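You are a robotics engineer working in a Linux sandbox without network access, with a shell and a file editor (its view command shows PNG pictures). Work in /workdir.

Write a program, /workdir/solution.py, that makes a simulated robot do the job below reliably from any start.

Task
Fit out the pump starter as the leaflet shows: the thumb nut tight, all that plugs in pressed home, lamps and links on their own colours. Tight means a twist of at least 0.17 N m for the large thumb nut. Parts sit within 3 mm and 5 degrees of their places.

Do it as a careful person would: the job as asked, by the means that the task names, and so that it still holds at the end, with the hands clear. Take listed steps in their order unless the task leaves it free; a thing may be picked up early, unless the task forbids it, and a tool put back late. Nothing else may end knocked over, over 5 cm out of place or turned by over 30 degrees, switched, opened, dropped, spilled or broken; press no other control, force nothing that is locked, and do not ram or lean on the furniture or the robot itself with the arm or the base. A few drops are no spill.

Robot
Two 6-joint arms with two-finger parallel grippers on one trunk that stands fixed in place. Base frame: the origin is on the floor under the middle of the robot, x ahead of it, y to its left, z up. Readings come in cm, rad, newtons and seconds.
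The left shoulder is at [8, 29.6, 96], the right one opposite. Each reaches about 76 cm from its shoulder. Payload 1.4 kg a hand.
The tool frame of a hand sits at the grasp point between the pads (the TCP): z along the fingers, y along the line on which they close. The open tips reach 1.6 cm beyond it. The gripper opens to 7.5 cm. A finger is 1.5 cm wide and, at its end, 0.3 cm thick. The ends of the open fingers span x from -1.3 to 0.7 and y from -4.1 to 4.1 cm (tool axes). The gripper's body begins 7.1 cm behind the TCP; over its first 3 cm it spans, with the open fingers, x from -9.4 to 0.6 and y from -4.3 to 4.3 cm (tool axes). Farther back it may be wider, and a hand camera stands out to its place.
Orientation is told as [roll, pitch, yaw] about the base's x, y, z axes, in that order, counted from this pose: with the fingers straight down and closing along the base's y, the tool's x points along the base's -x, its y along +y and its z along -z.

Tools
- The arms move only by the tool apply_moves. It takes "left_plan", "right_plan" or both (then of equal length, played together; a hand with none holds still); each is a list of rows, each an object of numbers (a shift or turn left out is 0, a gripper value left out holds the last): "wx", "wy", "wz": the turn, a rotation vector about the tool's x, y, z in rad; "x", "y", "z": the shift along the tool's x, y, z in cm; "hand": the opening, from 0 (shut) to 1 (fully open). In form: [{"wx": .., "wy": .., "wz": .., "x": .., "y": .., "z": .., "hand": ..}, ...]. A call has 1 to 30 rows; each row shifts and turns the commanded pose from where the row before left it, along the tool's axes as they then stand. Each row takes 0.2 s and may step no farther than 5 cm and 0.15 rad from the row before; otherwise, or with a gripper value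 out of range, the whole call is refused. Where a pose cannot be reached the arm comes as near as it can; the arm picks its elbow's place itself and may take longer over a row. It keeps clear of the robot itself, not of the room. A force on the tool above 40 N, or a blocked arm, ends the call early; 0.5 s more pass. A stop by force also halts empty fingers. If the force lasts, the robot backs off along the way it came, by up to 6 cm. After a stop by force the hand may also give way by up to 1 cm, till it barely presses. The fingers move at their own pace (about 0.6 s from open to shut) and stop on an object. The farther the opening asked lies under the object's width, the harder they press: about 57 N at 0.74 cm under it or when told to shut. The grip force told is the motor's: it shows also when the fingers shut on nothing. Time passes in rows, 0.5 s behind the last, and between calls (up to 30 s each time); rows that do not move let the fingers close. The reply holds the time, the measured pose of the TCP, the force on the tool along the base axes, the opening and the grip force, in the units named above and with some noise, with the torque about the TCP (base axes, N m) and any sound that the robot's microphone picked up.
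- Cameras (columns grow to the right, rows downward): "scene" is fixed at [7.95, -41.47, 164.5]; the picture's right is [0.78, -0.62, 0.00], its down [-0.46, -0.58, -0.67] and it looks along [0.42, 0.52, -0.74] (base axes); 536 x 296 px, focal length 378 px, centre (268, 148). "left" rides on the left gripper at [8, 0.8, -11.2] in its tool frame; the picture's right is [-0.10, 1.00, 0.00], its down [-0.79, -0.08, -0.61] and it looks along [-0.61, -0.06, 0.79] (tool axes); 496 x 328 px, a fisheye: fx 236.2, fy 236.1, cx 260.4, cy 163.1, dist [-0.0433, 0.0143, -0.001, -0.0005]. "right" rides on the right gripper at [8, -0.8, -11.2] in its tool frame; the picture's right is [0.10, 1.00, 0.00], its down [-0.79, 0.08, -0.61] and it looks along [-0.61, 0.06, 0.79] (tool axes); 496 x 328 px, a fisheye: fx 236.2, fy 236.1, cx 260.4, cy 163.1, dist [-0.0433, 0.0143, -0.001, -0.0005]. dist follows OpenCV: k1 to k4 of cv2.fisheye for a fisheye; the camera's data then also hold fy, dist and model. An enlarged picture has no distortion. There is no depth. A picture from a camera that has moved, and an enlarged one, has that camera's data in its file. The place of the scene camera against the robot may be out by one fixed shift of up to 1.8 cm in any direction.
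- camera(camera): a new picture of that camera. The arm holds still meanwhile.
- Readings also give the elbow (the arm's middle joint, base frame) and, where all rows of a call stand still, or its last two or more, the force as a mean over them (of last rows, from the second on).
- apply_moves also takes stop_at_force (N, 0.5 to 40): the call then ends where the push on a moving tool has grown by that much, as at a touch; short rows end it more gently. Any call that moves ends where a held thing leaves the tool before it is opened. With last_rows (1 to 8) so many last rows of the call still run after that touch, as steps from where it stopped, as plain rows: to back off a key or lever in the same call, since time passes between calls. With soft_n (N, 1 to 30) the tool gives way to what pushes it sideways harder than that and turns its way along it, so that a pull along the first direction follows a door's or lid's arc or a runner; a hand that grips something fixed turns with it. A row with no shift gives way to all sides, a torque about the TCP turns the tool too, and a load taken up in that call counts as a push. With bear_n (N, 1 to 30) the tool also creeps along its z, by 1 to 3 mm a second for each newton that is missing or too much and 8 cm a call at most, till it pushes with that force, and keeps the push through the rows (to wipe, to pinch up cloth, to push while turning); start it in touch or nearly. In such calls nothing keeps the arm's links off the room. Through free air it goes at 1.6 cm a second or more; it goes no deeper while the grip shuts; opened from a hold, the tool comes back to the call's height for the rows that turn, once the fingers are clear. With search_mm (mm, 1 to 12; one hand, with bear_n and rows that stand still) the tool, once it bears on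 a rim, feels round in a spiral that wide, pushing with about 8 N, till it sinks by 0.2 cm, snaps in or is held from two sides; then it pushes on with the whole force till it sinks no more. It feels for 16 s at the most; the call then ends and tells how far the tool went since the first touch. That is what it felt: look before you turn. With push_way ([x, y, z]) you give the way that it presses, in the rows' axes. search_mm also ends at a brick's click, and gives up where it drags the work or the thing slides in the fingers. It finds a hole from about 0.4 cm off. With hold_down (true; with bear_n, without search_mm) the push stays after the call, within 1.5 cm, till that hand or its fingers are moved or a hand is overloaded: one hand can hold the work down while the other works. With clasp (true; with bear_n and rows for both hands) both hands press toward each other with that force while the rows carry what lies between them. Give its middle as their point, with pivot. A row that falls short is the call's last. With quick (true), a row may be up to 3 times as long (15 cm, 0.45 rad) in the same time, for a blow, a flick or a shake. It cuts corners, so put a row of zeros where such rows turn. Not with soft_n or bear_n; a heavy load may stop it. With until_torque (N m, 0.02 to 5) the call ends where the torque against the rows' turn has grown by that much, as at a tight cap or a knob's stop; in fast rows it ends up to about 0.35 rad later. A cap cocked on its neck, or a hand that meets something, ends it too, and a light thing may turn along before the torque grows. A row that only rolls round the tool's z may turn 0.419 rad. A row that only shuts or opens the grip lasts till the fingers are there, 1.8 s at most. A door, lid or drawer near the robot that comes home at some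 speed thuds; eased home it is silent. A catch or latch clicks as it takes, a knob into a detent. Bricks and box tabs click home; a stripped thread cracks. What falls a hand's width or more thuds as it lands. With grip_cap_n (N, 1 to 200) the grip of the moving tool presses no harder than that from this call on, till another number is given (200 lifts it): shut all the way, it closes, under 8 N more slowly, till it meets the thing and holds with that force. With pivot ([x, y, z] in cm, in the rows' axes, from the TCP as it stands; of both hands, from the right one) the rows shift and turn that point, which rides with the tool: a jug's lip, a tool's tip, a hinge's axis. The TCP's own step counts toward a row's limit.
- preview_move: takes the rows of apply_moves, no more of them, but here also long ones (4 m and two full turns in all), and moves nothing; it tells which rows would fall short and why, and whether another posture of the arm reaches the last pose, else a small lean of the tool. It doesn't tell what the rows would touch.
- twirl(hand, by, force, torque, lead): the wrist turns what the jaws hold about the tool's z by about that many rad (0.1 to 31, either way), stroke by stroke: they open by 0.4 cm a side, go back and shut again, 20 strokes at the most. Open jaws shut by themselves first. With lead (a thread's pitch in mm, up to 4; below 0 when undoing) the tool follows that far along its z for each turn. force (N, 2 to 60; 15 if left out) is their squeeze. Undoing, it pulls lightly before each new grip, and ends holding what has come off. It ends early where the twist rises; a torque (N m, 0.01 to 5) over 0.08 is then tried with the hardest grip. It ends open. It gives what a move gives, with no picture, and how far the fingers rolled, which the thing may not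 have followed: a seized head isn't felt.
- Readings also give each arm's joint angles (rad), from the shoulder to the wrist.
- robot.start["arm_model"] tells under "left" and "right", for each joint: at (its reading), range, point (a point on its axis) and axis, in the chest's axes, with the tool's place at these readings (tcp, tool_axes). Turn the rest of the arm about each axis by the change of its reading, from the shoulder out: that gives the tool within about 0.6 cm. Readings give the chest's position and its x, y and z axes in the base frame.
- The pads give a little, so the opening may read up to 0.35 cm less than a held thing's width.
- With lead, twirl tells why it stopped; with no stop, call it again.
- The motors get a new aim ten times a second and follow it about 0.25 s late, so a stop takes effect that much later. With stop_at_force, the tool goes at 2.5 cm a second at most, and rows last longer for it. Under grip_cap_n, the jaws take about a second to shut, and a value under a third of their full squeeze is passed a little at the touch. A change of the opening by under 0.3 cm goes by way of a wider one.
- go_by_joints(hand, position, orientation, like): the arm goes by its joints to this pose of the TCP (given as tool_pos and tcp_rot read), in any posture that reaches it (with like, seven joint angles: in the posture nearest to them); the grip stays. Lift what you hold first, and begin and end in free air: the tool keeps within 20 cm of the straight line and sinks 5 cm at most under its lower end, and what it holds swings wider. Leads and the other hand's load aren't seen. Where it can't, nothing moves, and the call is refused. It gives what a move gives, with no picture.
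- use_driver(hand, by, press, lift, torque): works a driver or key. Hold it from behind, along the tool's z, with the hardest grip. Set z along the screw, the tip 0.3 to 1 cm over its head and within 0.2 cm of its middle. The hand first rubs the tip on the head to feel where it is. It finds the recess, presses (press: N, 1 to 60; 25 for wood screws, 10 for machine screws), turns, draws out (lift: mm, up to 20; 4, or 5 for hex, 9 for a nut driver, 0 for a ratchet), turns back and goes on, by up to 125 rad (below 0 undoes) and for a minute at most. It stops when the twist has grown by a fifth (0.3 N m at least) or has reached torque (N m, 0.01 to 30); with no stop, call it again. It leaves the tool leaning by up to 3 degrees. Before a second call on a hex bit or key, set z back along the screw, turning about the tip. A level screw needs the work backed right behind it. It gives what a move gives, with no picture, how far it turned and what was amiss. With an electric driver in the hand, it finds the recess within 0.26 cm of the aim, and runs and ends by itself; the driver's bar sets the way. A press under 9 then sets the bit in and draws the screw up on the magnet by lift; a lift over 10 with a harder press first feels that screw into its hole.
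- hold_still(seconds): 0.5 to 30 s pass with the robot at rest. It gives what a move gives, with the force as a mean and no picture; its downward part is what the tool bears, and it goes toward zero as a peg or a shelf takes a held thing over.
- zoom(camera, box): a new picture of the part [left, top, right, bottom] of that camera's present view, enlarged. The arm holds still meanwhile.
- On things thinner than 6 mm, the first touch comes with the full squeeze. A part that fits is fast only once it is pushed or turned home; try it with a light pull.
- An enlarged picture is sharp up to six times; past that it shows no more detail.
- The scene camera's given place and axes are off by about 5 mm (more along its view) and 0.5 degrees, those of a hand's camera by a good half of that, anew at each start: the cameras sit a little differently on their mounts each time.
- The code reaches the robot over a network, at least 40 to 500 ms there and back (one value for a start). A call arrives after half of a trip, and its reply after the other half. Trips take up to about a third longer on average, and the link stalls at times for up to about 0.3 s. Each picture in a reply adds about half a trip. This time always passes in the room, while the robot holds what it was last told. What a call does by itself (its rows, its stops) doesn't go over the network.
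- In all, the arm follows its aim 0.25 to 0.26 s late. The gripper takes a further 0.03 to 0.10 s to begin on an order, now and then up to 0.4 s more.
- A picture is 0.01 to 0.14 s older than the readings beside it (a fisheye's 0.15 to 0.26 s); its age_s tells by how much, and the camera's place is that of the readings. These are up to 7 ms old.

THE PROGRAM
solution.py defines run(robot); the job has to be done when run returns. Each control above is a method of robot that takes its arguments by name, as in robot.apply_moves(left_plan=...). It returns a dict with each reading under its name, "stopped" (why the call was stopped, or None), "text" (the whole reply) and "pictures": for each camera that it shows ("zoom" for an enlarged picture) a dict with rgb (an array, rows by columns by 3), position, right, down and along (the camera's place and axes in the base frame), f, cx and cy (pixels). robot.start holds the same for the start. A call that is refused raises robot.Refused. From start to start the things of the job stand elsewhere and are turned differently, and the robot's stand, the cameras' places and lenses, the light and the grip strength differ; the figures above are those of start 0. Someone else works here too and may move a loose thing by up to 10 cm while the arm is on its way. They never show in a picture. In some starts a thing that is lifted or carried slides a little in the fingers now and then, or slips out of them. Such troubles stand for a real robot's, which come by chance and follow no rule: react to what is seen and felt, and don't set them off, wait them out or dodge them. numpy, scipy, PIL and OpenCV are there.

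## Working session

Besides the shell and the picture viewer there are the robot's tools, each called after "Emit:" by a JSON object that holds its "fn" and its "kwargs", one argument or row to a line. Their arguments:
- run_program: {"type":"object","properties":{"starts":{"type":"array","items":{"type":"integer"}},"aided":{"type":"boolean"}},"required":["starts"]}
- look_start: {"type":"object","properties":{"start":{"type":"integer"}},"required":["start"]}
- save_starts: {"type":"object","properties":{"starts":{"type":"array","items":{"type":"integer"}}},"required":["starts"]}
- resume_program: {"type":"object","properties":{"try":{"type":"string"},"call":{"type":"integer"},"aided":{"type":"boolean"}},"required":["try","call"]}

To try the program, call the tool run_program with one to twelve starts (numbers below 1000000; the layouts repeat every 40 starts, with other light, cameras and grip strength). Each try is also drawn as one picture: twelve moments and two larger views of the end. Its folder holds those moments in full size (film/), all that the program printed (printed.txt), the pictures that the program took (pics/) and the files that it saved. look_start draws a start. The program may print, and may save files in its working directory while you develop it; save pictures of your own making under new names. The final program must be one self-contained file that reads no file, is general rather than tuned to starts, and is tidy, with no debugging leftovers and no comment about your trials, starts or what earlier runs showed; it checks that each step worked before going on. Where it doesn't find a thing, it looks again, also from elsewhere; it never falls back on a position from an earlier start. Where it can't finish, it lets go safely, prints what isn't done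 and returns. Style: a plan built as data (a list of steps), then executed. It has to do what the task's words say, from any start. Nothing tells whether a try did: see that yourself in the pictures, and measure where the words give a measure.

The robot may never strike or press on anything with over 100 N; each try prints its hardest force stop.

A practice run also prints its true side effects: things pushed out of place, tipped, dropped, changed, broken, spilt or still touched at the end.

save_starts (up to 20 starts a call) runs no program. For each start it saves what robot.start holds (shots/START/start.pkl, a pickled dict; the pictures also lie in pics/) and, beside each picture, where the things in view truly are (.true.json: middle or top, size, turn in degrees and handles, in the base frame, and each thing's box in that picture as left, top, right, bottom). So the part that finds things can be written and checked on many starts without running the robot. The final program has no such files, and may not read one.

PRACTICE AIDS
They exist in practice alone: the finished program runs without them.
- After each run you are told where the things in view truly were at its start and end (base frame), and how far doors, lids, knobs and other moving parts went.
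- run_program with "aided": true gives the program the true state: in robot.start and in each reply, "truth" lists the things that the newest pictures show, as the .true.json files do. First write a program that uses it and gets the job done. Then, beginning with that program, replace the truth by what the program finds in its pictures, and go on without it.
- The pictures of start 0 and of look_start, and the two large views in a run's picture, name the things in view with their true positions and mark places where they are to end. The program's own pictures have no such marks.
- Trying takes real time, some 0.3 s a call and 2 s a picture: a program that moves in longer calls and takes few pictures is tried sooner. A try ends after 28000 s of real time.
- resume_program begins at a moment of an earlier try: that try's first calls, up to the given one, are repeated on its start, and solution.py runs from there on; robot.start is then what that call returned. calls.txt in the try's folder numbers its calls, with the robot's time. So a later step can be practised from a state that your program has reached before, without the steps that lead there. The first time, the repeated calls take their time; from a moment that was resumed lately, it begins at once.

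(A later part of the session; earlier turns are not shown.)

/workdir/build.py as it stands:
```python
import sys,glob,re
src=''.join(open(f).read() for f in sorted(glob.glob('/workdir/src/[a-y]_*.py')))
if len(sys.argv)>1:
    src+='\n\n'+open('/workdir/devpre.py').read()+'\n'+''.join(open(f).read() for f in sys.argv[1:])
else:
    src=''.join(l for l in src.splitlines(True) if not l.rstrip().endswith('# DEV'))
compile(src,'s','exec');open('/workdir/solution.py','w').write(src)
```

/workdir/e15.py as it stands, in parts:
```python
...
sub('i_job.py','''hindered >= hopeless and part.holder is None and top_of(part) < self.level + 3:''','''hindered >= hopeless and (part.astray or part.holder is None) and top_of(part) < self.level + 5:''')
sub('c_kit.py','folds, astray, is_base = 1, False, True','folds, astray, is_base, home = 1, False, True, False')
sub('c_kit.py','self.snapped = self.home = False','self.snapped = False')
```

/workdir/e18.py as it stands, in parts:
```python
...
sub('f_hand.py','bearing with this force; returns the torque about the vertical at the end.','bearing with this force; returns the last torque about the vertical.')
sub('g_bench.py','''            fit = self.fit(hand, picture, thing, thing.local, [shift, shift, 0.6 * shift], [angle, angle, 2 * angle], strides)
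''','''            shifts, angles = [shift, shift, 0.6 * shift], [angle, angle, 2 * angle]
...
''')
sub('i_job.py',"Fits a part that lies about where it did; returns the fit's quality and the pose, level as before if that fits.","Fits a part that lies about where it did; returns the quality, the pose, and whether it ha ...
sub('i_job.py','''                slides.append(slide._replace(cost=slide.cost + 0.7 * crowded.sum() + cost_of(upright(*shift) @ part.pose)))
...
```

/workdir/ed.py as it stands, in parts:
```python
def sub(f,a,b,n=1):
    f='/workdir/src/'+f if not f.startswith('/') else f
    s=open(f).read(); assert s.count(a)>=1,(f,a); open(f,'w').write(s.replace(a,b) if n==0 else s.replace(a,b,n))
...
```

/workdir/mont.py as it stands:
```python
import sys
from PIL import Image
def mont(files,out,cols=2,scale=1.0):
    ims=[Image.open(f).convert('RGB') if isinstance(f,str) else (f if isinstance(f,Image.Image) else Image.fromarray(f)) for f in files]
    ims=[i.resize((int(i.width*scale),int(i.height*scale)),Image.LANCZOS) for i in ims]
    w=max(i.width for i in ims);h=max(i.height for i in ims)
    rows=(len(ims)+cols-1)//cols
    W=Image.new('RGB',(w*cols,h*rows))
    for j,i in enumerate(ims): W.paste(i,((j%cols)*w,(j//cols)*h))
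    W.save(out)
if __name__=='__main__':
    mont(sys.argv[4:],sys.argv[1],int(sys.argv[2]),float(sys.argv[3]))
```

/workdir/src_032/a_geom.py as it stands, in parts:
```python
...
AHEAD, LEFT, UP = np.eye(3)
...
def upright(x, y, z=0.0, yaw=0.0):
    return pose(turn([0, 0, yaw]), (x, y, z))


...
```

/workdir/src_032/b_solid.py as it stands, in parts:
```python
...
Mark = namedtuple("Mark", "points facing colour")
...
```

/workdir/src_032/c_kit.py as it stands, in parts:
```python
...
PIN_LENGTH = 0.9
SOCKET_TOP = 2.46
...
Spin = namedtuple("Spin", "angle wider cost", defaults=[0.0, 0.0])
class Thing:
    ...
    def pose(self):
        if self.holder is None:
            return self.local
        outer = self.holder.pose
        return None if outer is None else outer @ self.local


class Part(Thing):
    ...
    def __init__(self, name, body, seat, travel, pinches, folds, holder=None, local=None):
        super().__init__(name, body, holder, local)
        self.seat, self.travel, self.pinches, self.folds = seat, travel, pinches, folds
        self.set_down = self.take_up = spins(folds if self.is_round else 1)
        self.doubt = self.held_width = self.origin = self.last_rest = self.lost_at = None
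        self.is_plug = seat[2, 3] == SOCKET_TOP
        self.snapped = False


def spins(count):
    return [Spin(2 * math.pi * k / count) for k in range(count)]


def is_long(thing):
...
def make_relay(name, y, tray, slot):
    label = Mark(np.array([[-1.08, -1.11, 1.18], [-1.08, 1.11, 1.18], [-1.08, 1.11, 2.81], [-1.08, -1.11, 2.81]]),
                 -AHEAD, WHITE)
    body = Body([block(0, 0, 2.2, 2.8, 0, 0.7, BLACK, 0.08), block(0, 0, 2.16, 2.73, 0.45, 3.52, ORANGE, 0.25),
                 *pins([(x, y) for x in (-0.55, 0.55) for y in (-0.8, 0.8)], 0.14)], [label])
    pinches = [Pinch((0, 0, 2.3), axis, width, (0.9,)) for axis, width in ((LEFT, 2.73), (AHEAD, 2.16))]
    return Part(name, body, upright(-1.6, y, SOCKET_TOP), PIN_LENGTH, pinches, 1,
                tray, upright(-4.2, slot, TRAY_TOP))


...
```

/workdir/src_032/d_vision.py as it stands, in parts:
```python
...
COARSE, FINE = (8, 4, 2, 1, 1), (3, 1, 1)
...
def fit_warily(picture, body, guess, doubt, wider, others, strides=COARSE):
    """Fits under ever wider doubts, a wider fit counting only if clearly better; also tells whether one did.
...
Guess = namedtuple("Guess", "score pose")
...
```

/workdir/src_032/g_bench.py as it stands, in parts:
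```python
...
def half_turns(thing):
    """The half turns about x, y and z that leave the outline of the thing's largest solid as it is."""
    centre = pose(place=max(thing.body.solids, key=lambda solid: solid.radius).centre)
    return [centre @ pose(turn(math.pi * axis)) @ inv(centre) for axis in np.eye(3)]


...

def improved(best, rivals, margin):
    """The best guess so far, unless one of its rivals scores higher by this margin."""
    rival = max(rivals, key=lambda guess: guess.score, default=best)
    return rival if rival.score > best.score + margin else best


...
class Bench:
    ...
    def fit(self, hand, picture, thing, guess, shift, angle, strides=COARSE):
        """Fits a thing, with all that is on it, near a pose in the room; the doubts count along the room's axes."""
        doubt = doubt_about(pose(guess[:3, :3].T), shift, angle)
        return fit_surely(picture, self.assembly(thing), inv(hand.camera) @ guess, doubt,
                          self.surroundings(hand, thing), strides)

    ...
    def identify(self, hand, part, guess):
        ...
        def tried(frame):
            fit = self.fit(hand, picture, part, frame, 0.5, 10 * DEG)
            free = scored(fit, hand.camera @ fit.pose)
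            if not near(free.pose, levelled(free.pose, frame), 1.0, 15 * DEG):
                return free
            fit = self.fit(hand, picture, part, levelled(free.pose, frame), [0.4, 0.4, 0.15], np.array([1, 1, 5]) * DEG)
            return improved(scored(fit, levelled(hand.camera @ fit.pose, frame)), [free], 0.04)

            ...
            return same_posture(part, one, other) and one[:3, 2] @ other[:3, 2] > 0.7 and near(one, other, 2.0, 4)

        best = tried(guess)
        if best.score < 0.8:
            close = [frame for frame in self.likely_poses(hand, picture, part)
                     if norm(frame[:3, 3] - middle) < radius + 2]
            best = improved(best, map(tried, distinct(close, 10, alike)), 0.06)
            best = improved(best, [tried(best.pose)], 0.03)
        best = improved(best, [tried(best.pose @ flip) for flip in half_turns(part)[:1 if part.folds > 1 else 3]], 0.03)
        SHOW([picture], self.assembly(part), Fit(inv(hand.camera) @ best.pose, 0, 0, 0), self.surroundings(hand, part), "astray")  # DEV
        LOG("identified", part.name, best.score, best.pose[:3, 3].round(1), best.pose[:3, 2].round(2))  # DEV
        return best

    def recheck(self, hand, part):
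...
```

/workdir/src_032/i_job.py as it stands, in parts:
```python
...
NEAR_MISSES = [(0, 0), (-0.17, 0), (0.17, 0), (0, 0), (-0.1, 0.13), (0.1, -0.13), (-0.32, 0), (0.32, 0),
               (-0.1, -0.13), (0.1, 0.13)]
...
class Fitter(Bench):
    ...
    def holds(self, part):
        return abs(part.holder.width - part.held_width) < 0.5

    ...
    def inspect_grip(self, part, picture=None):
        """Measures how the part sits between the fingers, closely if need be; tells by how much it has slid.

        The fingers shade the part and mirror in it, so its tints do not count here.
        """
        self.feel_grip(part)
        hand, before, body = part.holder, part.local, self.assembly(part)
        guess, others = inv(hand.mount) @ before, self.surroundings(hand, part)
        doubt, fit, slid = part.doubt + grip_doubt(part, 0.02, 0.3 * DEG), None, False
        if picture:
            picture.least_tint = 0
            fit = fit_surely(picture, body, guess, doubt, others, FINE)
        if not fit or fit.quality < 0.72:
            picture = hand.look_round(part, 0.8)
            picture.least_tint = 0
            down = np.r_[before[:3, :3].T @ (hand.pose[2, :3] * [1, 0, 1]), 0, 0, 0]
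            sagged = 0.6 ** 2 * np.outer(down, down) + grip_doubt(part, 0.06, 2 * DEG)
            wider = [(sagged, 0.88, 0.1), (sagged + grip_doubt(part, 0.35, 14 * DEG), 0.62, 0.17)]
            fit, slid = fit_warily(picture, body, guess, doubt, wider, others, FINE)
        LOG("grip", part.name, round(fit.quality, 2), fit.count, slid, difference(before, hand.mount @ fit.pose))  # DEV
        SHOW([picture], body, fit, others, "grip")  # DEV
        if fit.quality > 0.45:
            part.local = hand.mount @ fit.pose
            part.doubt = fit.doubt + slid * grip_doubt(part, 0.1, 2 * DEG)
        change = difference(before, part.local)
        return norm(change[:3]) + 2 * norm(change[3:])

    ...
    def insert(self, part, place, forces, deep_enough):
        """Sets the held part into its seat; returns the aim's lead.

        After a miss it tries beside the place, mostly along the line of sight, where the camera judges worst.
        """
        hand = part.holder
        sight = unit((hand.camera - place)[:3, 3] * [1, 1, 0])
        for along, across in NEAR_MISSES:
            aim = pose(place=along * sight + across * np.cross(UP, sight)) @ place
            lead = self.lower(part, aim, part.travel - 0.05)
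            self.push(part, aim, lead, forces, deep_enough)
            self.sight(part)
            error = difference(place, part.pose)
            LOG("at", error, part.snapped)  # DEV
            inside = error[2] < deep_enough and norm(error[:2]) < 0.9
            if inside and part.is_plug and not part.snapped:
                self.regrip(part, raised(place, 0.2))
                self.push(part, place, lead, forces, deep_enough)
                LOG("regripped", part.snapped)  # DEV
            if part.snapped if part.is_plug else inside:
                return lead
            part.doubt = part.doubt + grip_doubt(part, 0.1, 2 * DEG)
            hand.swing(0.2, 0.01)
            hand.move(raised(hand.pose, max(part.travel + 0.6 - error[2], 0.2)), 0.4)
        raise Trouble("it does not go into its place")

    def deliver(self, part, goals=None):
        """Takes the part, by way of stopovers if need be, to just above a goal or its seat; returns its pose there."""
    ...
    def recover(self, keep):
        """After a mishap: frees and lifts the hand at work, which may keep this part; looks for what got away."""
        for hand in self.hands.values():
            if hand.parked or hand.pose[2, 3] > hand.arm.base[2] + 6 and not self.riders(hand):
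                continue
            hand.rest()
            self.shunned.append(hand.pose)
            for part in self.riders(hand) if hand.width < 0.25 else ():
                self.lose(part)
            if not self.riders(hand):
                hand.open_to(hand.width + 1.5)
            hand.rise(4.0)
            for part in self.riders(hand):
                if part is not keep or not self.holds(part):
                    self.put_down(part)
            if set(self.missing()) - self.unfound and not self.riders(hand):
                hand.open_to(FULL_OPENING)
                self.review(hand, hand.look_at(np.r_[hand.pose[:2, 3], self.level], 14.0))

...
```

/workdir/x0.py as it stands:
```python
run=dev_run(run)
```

```bash
cd /workdir && W=140 ./L 37 342 '.' | awk -F'[][]' '$2>=1290 && $2<=1450' | grep -vE "SAID|track left (fuse|lamp)" | head -75; cd runs/037_start342; python ../../mont.py ../../v/a.png 4 0.8 fit_1396_grip.jpg fit_1432_grip.jpg fit_1458_grip.jpg fit_1488_grip.jpg fit_1424_board.jpg fit_1448_board.jpg fit_1568_grip.jpg fit_1581_board.jpg
```

```text
[1290] grip red link .91 87 False [-.008 -.005 .012 -.014 .004 -.005]
[1290] CHECK held 1290
[1290] placing True .33 1
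[1290] path left 3 1.04
[1293] track left board .8 312 [-.056 .08 -.045 .001 -.001 -.]
[1293] grip red link .94 29 False [-.002 -. .003 -. -. .]
[1297] track left board .81 293 [.102 .027 .076 .001 -.004 .001]
[1298] grip red link .75 56 False [.015 .001 .004 .001 . -.001]
[1309] lined up [-.049 .049 -.104 . -.003 .001]
[1314] lowered [-.053 .163 .727 .005 .001 .001]
[1315] press 2 [-.016 .149 .826 .005 .001 .001] [2.2 -.8 .] [.04, .03, .0]
[1316] press 4 [-.494 .321 .721 .009 .015 .] [-6. 1.8 1.2] [-.06, -.07, -.03]
[1320] track left board .75 286 [-. .032 .056 .002 -.002 -.001]
[1320] grip red link .96 24 False [-.003 .001 . -. -. -.]
[1320] at [-.543 .369 .859 .01 .013 .001] False
[1326] track left board .79 317 [-.082 -.103 -.08 -. -.001 -.001]
[1327] grip red link .67 56 False [-.036 -.003 .029 .002 -.004 .]
[1334] lined up [-.055 .056 .117 .001 .004 .002]
[1335] lowered [.139 -.015 1.064 .001 -. -.]
[1336] press 2 [-.16 .079 .779 .006 .008 -.] [3.5 .1 2.8] [-.03, .04, .0]
[1337] press 4 [-.183 .098 .699 .007 .007 -.002] [5.8 -.4 5.3] [-.05, .14, -.02]
[1338] press 8 [-.342 .09 .525 .009 .011 -.002] [.7 . 7.9] [-.03, .11, .08]
[1339] press 12 [-.396 .088 .362 .009 .013 -.002] [3.4 -.5 12.1] [-.05, .15, -.01]
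[1340] press 16 [-.503 .093 .208 .007 .011 -.002] [3.7 -1.7 15.7] [-.05, .23, .04]
[1341] press 20 [-.578 .086 .034 .008 .016 -.002] [.7 .5 18.3] [-.11, .18, .04]
[1342] press 25 [-.834 .131 -.321 .01 .022 -.002] [3.1 -1.2 23.9] [-.1, .24, .07]
[1343] press 30 [-1.05 .257 -.948 .015 .028 -.004] [2.5 -1.3 28.2] [-.13, .22, .05]
[1346] track left board .75 288 [-.114 -.227 -.189 .003 .001 -.003]
[1346] grip red link .84 21 False [.003 -. .001 . . -.]
[1346] at [-.271 .061 .712 .006 -.014 -.006] False
[1359] track left board .82 297 [.104 .261 .019 . -.001 .001]
[1360] grip red link .78 60 False [.05 -.009 -.042 .002 .008 -.001]
[1372] lined up [.066 .024 .169 .003 -.002 -.002]
[1373] lowered [.313 -.008 1.287 -. -.008 -.002]
[1374] press 2 [-.085 .163 .981 .006 .006 .005] [2.3 -1. .7] [.0, .02, .0]
[1375] press 4 [-.14 .188 .864 .005 .007 .004] [6.7 -2. 3.] [.04, .1, .03]
[1376] press 8 [-.24 .197 .672 .003 .009 .005] [.6 -.8 7.4] [.05, .09, .05]
[1377] press 12 [-.355 .161 .535 .004 .008 .003] [5.6 -1.9 9.9] [.01, .17, .01]
[1378] press 16 [-.445 .218 .356 .004 .011 .005] [3.6 -1.2 14.8] [.02, .17, .02]
[1379] press 20 [-.609 .212 .127 .005 .017 .002] [3.4 -1.6 17.2] [.03, .2, .02]
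[1380] press 25 [-.77 .236 -.146 .005 .017 .002] [2.6 -2.2 22.6] [.03, .24, .05]
[1381] press 30 [-1.097 .189 -.695 .007 .025 .001] [-.4 -.9 26.1] [-.02, .19, .02]
[1385] track left board .76 285 [-.037 -.136 .004 .001 . -.003]
[1385] grip red link .92 23 False [-. . . . -.001 -.]
[1385] at [-.362 .319 .809 -.006 -.013 .004] False
[1395] track left board .81 292 [-.072 -.129 -.001 .002 -.003 -.003]
[1396] grip red link .8 57 False [-.058 -.001 .062 . -.004 -.002]
[1408] lined up [-.026 .041 -.045 .003 -.004 -.]
[1413] lowered [-.057 .041 .708 .005 .003 -.001]
[1414] press 2 [-.007 .09 .808 .005 .003 -.001] [2.5 . .6] [.0, .0, .01]
[1415] press 4 [-.148 .071 .745 .005 .004 -.001] [.2 -.2 .9] [-.07, .0, -.04]
[1416] press 8 [-.236 .061 .586 .005 .007 -.002] [4.2 .2 5.8] [-.02, .05, .02]
[1417] press 12 [-.256 .101 .423 .007 .009 -.001] [5.1 -2. 10.6] [-.02, .16, .02]
[1418] press 16 [-.394 .102 .262 .008 .01 -.002] [1.9 .1 12.4] [-.02, .08, .01]
[1419] press 20 [-.428 .101 .098 .005 .005 -.002] [2.8 -.5 16.5] [-.03, .18, .06]
[1420] press 25 [-.644 .223 -.239 .008 .017 -.002] [2.6 -.8 21.6] [.0, .21, .1]
[1421] press 30 [-.705 .201 -.462 .008 .015 -.004] [5.1 -2.6 26.4] [-.02, .29, .11]
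[1424] track left board .77 296 [-.011 -.048 -.034 -. . -.001]
[1424] grip red link 1.0 25 False [. . . . -. -.]
[1424] at [-.247 .116 .755 .003 -.015 -.008] False
[1431] track left board .83 300 [-.001 .018 -.007 . -.002 -.001]
[1432] grip red link .78 61 False [-.009 -.01 .011 .002 .001 -.001]
[1436] lined up [-.064 .05 -.126 -.001 .006 .002]
[1437] lowered [.037 -.199 .924 -.001 .003 -.003]
[1438] press 2 [-.088 -.153 .76 -. .008 -.] [4.9 -.8 3.1] [.05, .05, -.01]
[1439] press 4 [-.158 -.178 .677 -.001 .006 -.002] [5.7 -.9 5.3] [-.01, .19, .04]
[1440] press 8 [-.239 -.158 .476 -.001 .008 .001] [2.2 -.4 9.9] [.06, .1, .08]
[1441] press 12 [-.384 -.11 .343 -. .012 -.002] [3.3 . 11.7] [-.02, .17, .04]
[1442] press 16 [-.481 -.127 .174 .002 .014 -.003] [3.1 -1.1 15.5] [-.04, .22, .0]
[1443] press 20 [-.652 -.107 -.075 .003 .02 -.004] [1.6 1.2 20.5] [-.01, .21, .04]
[1444] press 25 [-.755 -.047 -.356 .004 .021 -.002] [3.2 -.4 24.8] [.03, .23, .03]
[1445] STOPPED stopped in row 3 (left hand): the arm was blocked; the commanded pose is now the measured one
[1445] press 30 [-.15 -.163 .616 -.012 -.015 -.004] [-3.9 1. 3.6] [.03, .03, .02]
[1448] track left board .76 291 [.125 -.012 -.045 .002 -.002 -.002]
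[1448] grip red link .88 22 False [. . .002 . -. .]
```

View /workdir/v/a.png

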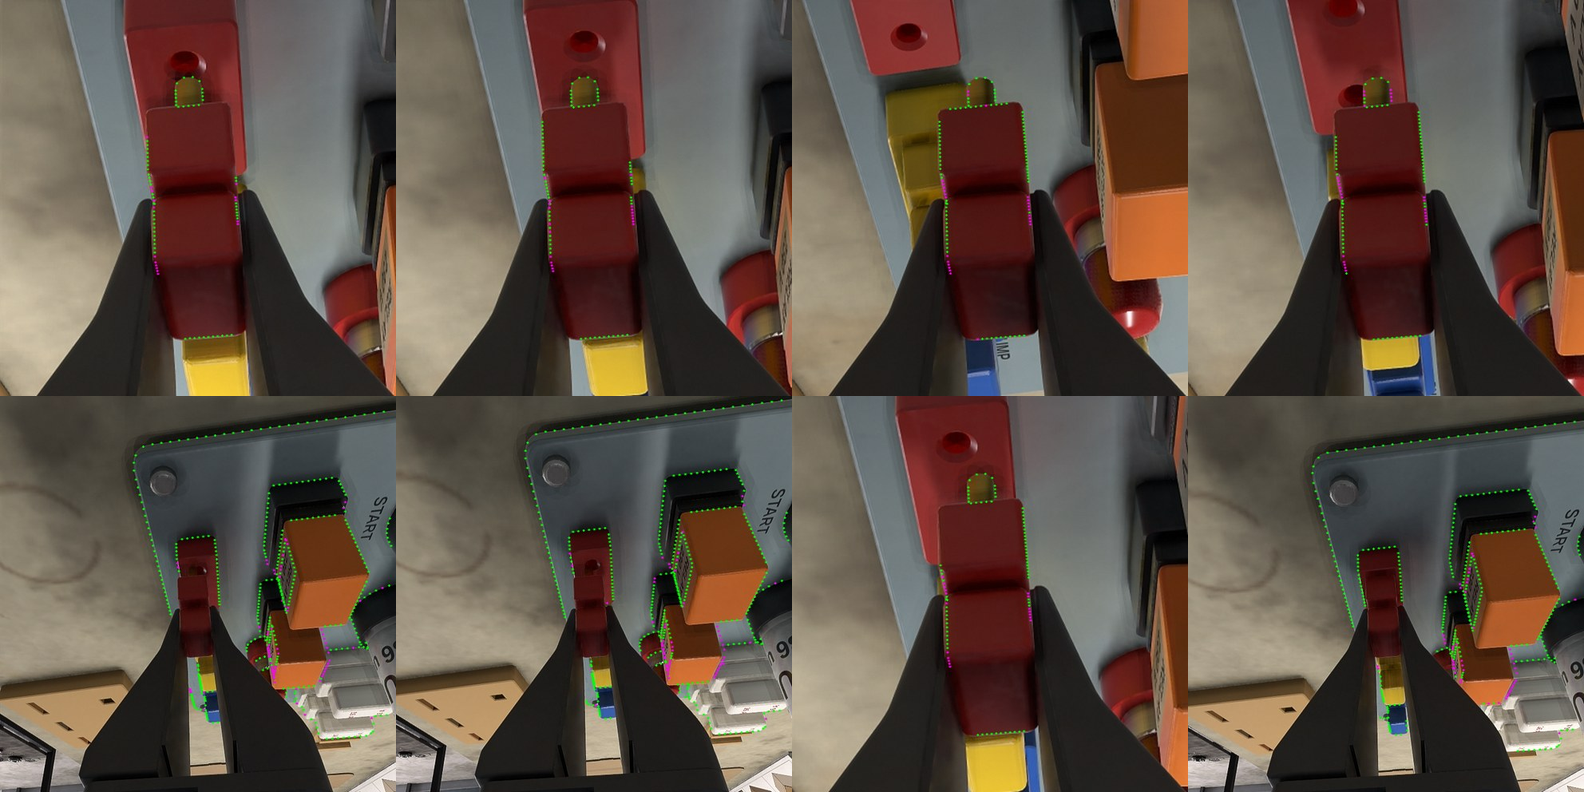

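```bash
cd /workdir && cat ed.py && cat > e19.py <<'EOF'
from ed import sub
sub('c_kit.py','''    label = Mark(np.array([[-1.08, -1.11, 1.18], [-1.08, 1.11, 1.18], [-1.08, 1.11, 2.81], [-1.08, -1.11, 2.81]]),
                 -AHEAD, WHITE)
''','''    corners = np.array([[1.08, -1.11, 1.18], [1.08, 1.11, 1.18], [1.08, 1.11, 2.81], [1.08, -1.11, 2.81]])
    labels = [Mark(corners * [side, 1, 1], side * AHEAD, WHITE) for side in (-1, 1)]
''')
sub('c_kit.py','0.14)], [label])','0.14)], labels)')
sub('c_kit.py','upright(-1.6, y, SOCKET_TOP), PIN_LENGTH, pinches, 1,','upright(-1.6, y, SOCKET_TOP), PIN_LENGTH, pinches, 2,')
sub('c_kit.py','''def spins(count):
    return [Spin(2 * math.pi * k / count) for k in range(count)]
''','''def spins(count):
    """The turns in which a part may be set down; an oblong one had rather not be reversed."""
    return [Spin(2 * math.pi * k / count, cost=2.5 * k * (count == 2)) for k in range(count)]
''')
sub('c_kit.py','''        self.snapped = False
''','''        self.snapped = self.unclear = False
''')
sub('g_bench.py','''def improved(best, rivals, margin):''','''def as_before(part, frame):
    """Of the two poses in which an oblong part looks the same, the one that is turned more as it last was."""
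    before = part.lost_at if part.pose is None else part.pose
    is_reversed = part.folds == 2 and before is not None and (frame * before)[:3, :2].sum() < 0
    return frame @ half_turns(part)[2] if is_reversed else frame


def improved(best, rivals, margin):''')
sub('g_bench.py','''        best = improved(best, [tried(best.pose @ flip) for flip in half_turns(part)[:1 if part.folds > 1 else 3]], 0.03)
''','''        best = improved(best, [tried(best.pose @ half_turns(part)[0])], 0.03)
''')
sub('g_bench.py','''best.pose[:3, 2].round(2))  # DEV
        return best
''','''best.pose[:3, 2].round(2))  # DEV
        return Guess(best.score, as_before(part, best.pose))
''')
sub('i_job.py','''            fit, slid = fit_warily(picture, body, guess, doubt, wider, others, FINE)
''','''            fit, slid = fit_warily(picture, body, guess, doubt, wider, others, FINE)
            part.unclear = fit.quality < 0.65
''')
sub('i_job.py','''        for along, across in NEAR_MISSES:
''','''        for count, (along, across) in enumerate(NEAR_MISSES):
''')
sub('i_job.py','''max(part.travel + 0.6 - error[2], 0.2)), 0.4)
''','''max(part.travel + 0.6 - error[2], 0.2)), 0.4)
            if count >= 3 and part.unclear:
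                break
''')
sub('i_job.py','''                if part is not keep or not self.holds(part):
''','''                if part is not keep or part.unclear or not self.holds(part):
''')
EOF
python e19.py; grep -n "Part(" -A1 src/c_kit.py | grep -v "^--" | cut -c1-150; grep -n "def make_kit" -A32 src/c_kit.py; grep -n "def restore" -A28 devpre.py
```

```text
def sub(f,a,b,n=1):
    f='/workdir/src/'+f if not f.startswith('/') else f
    s=open(f).read(); assert s.count(a)>=1,(f,a); open(f,'w').write(s.replace(a,b) if n==0 else s.replace(a,b,n))
def cut(f,a,b,new):
    """replace from the start of a up to (not including) b"""
    f='/workdir/src/'+f
    s=open(f).read(); i=s.index(a); j=s.index(b,i+1) if b else len(s); open(f,'w').write(s[:i]+new+s[j:])
37:class Part(Thing):
38-    """A thing to fit: `seat` is its place on the board, and it begins to engage `travel` above that.
71:    capacitor = Part(name, body, upright(STUD[0], y, PLATE_TOP), 1.8, pinches, ROUND)
72-    capacitor.is_printed = True
82:    rest = Part("strap rest", body, np.eye(4), 0.0, pinches, 1)
83-    rest.is_base = True
100:    strap = Part("strap", body, seat, STUD_TOP - seat[2, 3], pinches, 2, rest, upright(0, 0, 1.7))
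101-    # Met askew, the loose strap turns into line with the pads as they close.
111:    return Part("thumb nut", body, seat, STUD_TOP - seat[2, 3],
112-                [Pinch((0, 0, 1.05), LEFT, 2.38, (0.3, 0.45))], ROUND)
119:    return Part(name, body, upright(3.79, y, SOCKET_TOP), PIN_LENGTH, pinches, 2,
120-                tray, upright(3.61, slot, TRAY_TOP))
129:    return Part(name, body, upright(-1.6, y, SOCKET_TOP), PIN_LENGTH, pinches, 2,
130-                tray, upright(-4.2, slot, TRAY_TOP))
136:    return Part(name, body, upright(-2.19, y, SOCKET_TOP), PIN_LENGTH,
137-                [Pinch((0, 0, 1.65), LEFT, 1.54, (0.35, 0.5, 0.65))], ROUND, tray, upright(3.0, slot, TRAY_TOP))
144:    return Part(name, body, upright(-5.9, y, SOCKET_TOP), PIN_LENGTH, pinches, 2,
145-                tray, upright(-3.0, slot, TRAY_TOP))
148:def make_kit():
149-    """The board, the trays and the parts, by name."""
150-    fuse_block = Thing("fuse block", Body([block(0, 0, 15.0, 11.2, 0, TRAY_TOP, WOOD, 0.11, 0.27)]))
151-    lamp_block = Thing("lamp block", Body([block(0, 0, 10.4, 14.0, 0, TRAY_TOP, WOOD, 0.11, 0.27)]))
152-    rest = make_rest()
153-    fuses = [make_fuse("first fuse carrier", -4.2, fuse_block, -2.8),
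154-             make_fuse("second fuse carrier", -8.6, fuse_block, 2.8)]
155-    relays = [make_relay("first relay", 3.2, fuse_block, -2.8), make_relay("second relay", 8.4, fuse_block, 2.8)]
156-    lamps = [make_lamp("green lamp", GREEN, -9.39, lamp_block, 4.4),
157-             make_lamp("yellow lamp", YELLOW, -5.49, lamp_block, -4.4),
158-             make_lamp("red lamp", RED, -1.59, lamp_block, 0.0)]
159-    links = [make_link("blue link", BLUE, -4.19, lamp_block, 0.0),
160-             make_link("yellow link", YELLOW, 1.01, lamp_block, 4.6),
161-             make_link("red link", RED, 6.2, lamp_block, -4.6)]
162-    solids = [block(0, 0, 15.6, 23.58, 0.61, PLATE_TOP, PLATE, 0.14, 0.7),
163-              drum(STUD[0], 7.8, 2.27, 1.16, 3.0, BLACK, 0.12), drum(STUD[0], 1.4, 2.025, 1.16, 3.0, BLACK, 0.12),
164-              drum(*STUD, 0.29, PLATE_TOP, STUD_TOP, SHINY, 0.1)]
165-    solids += [block(*p.seat[:2, 3], 5.73, 2.58, 1.16, SOCKET_TOP, WHITE, 0.125) for p in fuses]
166-    solids += [block(*p.seat[:2, 3], 2.55, 3.15, 1.16, SOCKET_TOP, BLACK, 0.125) for p in relays]
167-    solids += [drum(*p.seat[:2, 3], 1.23, 1.16, SOCKET_TOP, p.body.solids[1].colour, 0.125) for p in lamps]
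168-    solids += [block(*p.seat[:2, 3], 1.67, 3.56, 1.16, SOCKET_TOP, p.body.solids[0].colour, 0.125) for p in links]
169-    things = [Thing("board", Body(solids)), fuse_block, lamp_block, rest,
170-              make_capacitor("start capacitor", 7.8, 1.99, BLACK), make_capacitor("run capacitor", 1.4, 1.75, WHITE),
171-              make_strap(rest), make_nut(), *fuses, *relays, *lamps, *links]
172-    return {thing.name: thing for thing in things}
173-
174-
175-FINGER_END = 1.56
176-FINGER_TIP = [(0.48, 0.05, 1.51), (0.48, 0.25, 1.51), (-0.55, 0.05, 1.51), (-0.55, 0.25, 1.51)]
177-FINGER_KINK = [(0.51, 0.06, -1.21), (0.51, 0.72, -1.21), (-1.66, 0.04, 0.27), (-1.66, 0.29, 0.27)]
178-FINGER_ROOT = [(0.52, 0.35, -4.5), (0.52, 2.09, -4.5), (-5.96, 0.32, -4.5), (-5.96, 1.27, -4.5)]
179-FINGER_BASE = [(0.52, 0.45, -7.1), (0.52, 2.9, -7.1), (-8.4, 0.45, -7.1), (-8.4, 2.9, -7.1)]
180-PALM = Body([block(-4.4, 0, 10.0, 9.6, -10.1, -7.1, BLACK), drum(-4.4, 0, 3.6, -21.0, -10.1, BLACK)])
61:def restore(r,path):
62-    global BASE
63-    st=pickle.load(open(path,'rb')); BASE=int(path[-8:-4]); r.start=st['start']; f=Fitter(r); f.start0=st['start']
64-    for k,(h,l,*more) in st['things'].items():
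65-        f.things[k].doubt,f.things[k].home=more[:2]; f.things[k].__dict__.update(*more[2:])
66-        if f.things[k].astray: f.things[k].set_down=spins(f.things[k].folds)
67-        if h=='board' and f.things[k].home: l=f.things[k].seat
68-        f.things[k].holder=None if h is None else f.hands.get(h) or f.things[h]; f.things[k].local=l
69-    f.table_votes=st['votes'].astype(np.float32); f.ground=f.level+f.strange_heights()
70-    for s,d in st['hands'].items():
71-        h=f.hands[s]; si=d.pop('sightings'); h.__dict__.update(d)
72-        if si:
73-            h.errors.sightings=si[:-1]; rd,e,db=si[-1]; true=offset_by(rd,e); lv=inv(adjoint(pose(true[:3,:3])))
74-            h.errors.learn(rd.copy(),true,lv@(db-PoseErrors.NOISE)@lv.T)
75-    return f
76-def dev_run(body):
77-    def run(robot):
78-        r=Log(robot)
79-        try: body(r)
80-        except Exception: LOG(traceback.format_exc()); print(traceback.format_exc().strip().split("\n")[-1][-100:])
81-        finally:
82-            r.save(); open('lines.txt','w').write('\n'.join(LINES)+'\n')
83-    return run
84-SNAPS={}
85-def snap(f):
86-    def hn(h): return None if h is None else h.side if isinstance(h,Hand) else h.name
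87-    return {'things':{k:(hn(t.holder),t.local,getattr(t,'doubt',None),getattr(t,'home',False)) for k,t in f.things.items()},
88-            'hands':{s:dict(pose=h.pose,mount=h.mount,width=h.width,gain=h.gain,side=s) for s,h in f.hands.items()}}
89-_init=Fitter.__init__
```

```bash
cd /workdir && python build.py && python lint.py; python build.py x0.py
```

```text
used once: []
2502 lines; >120: 0 max 120
[]
```

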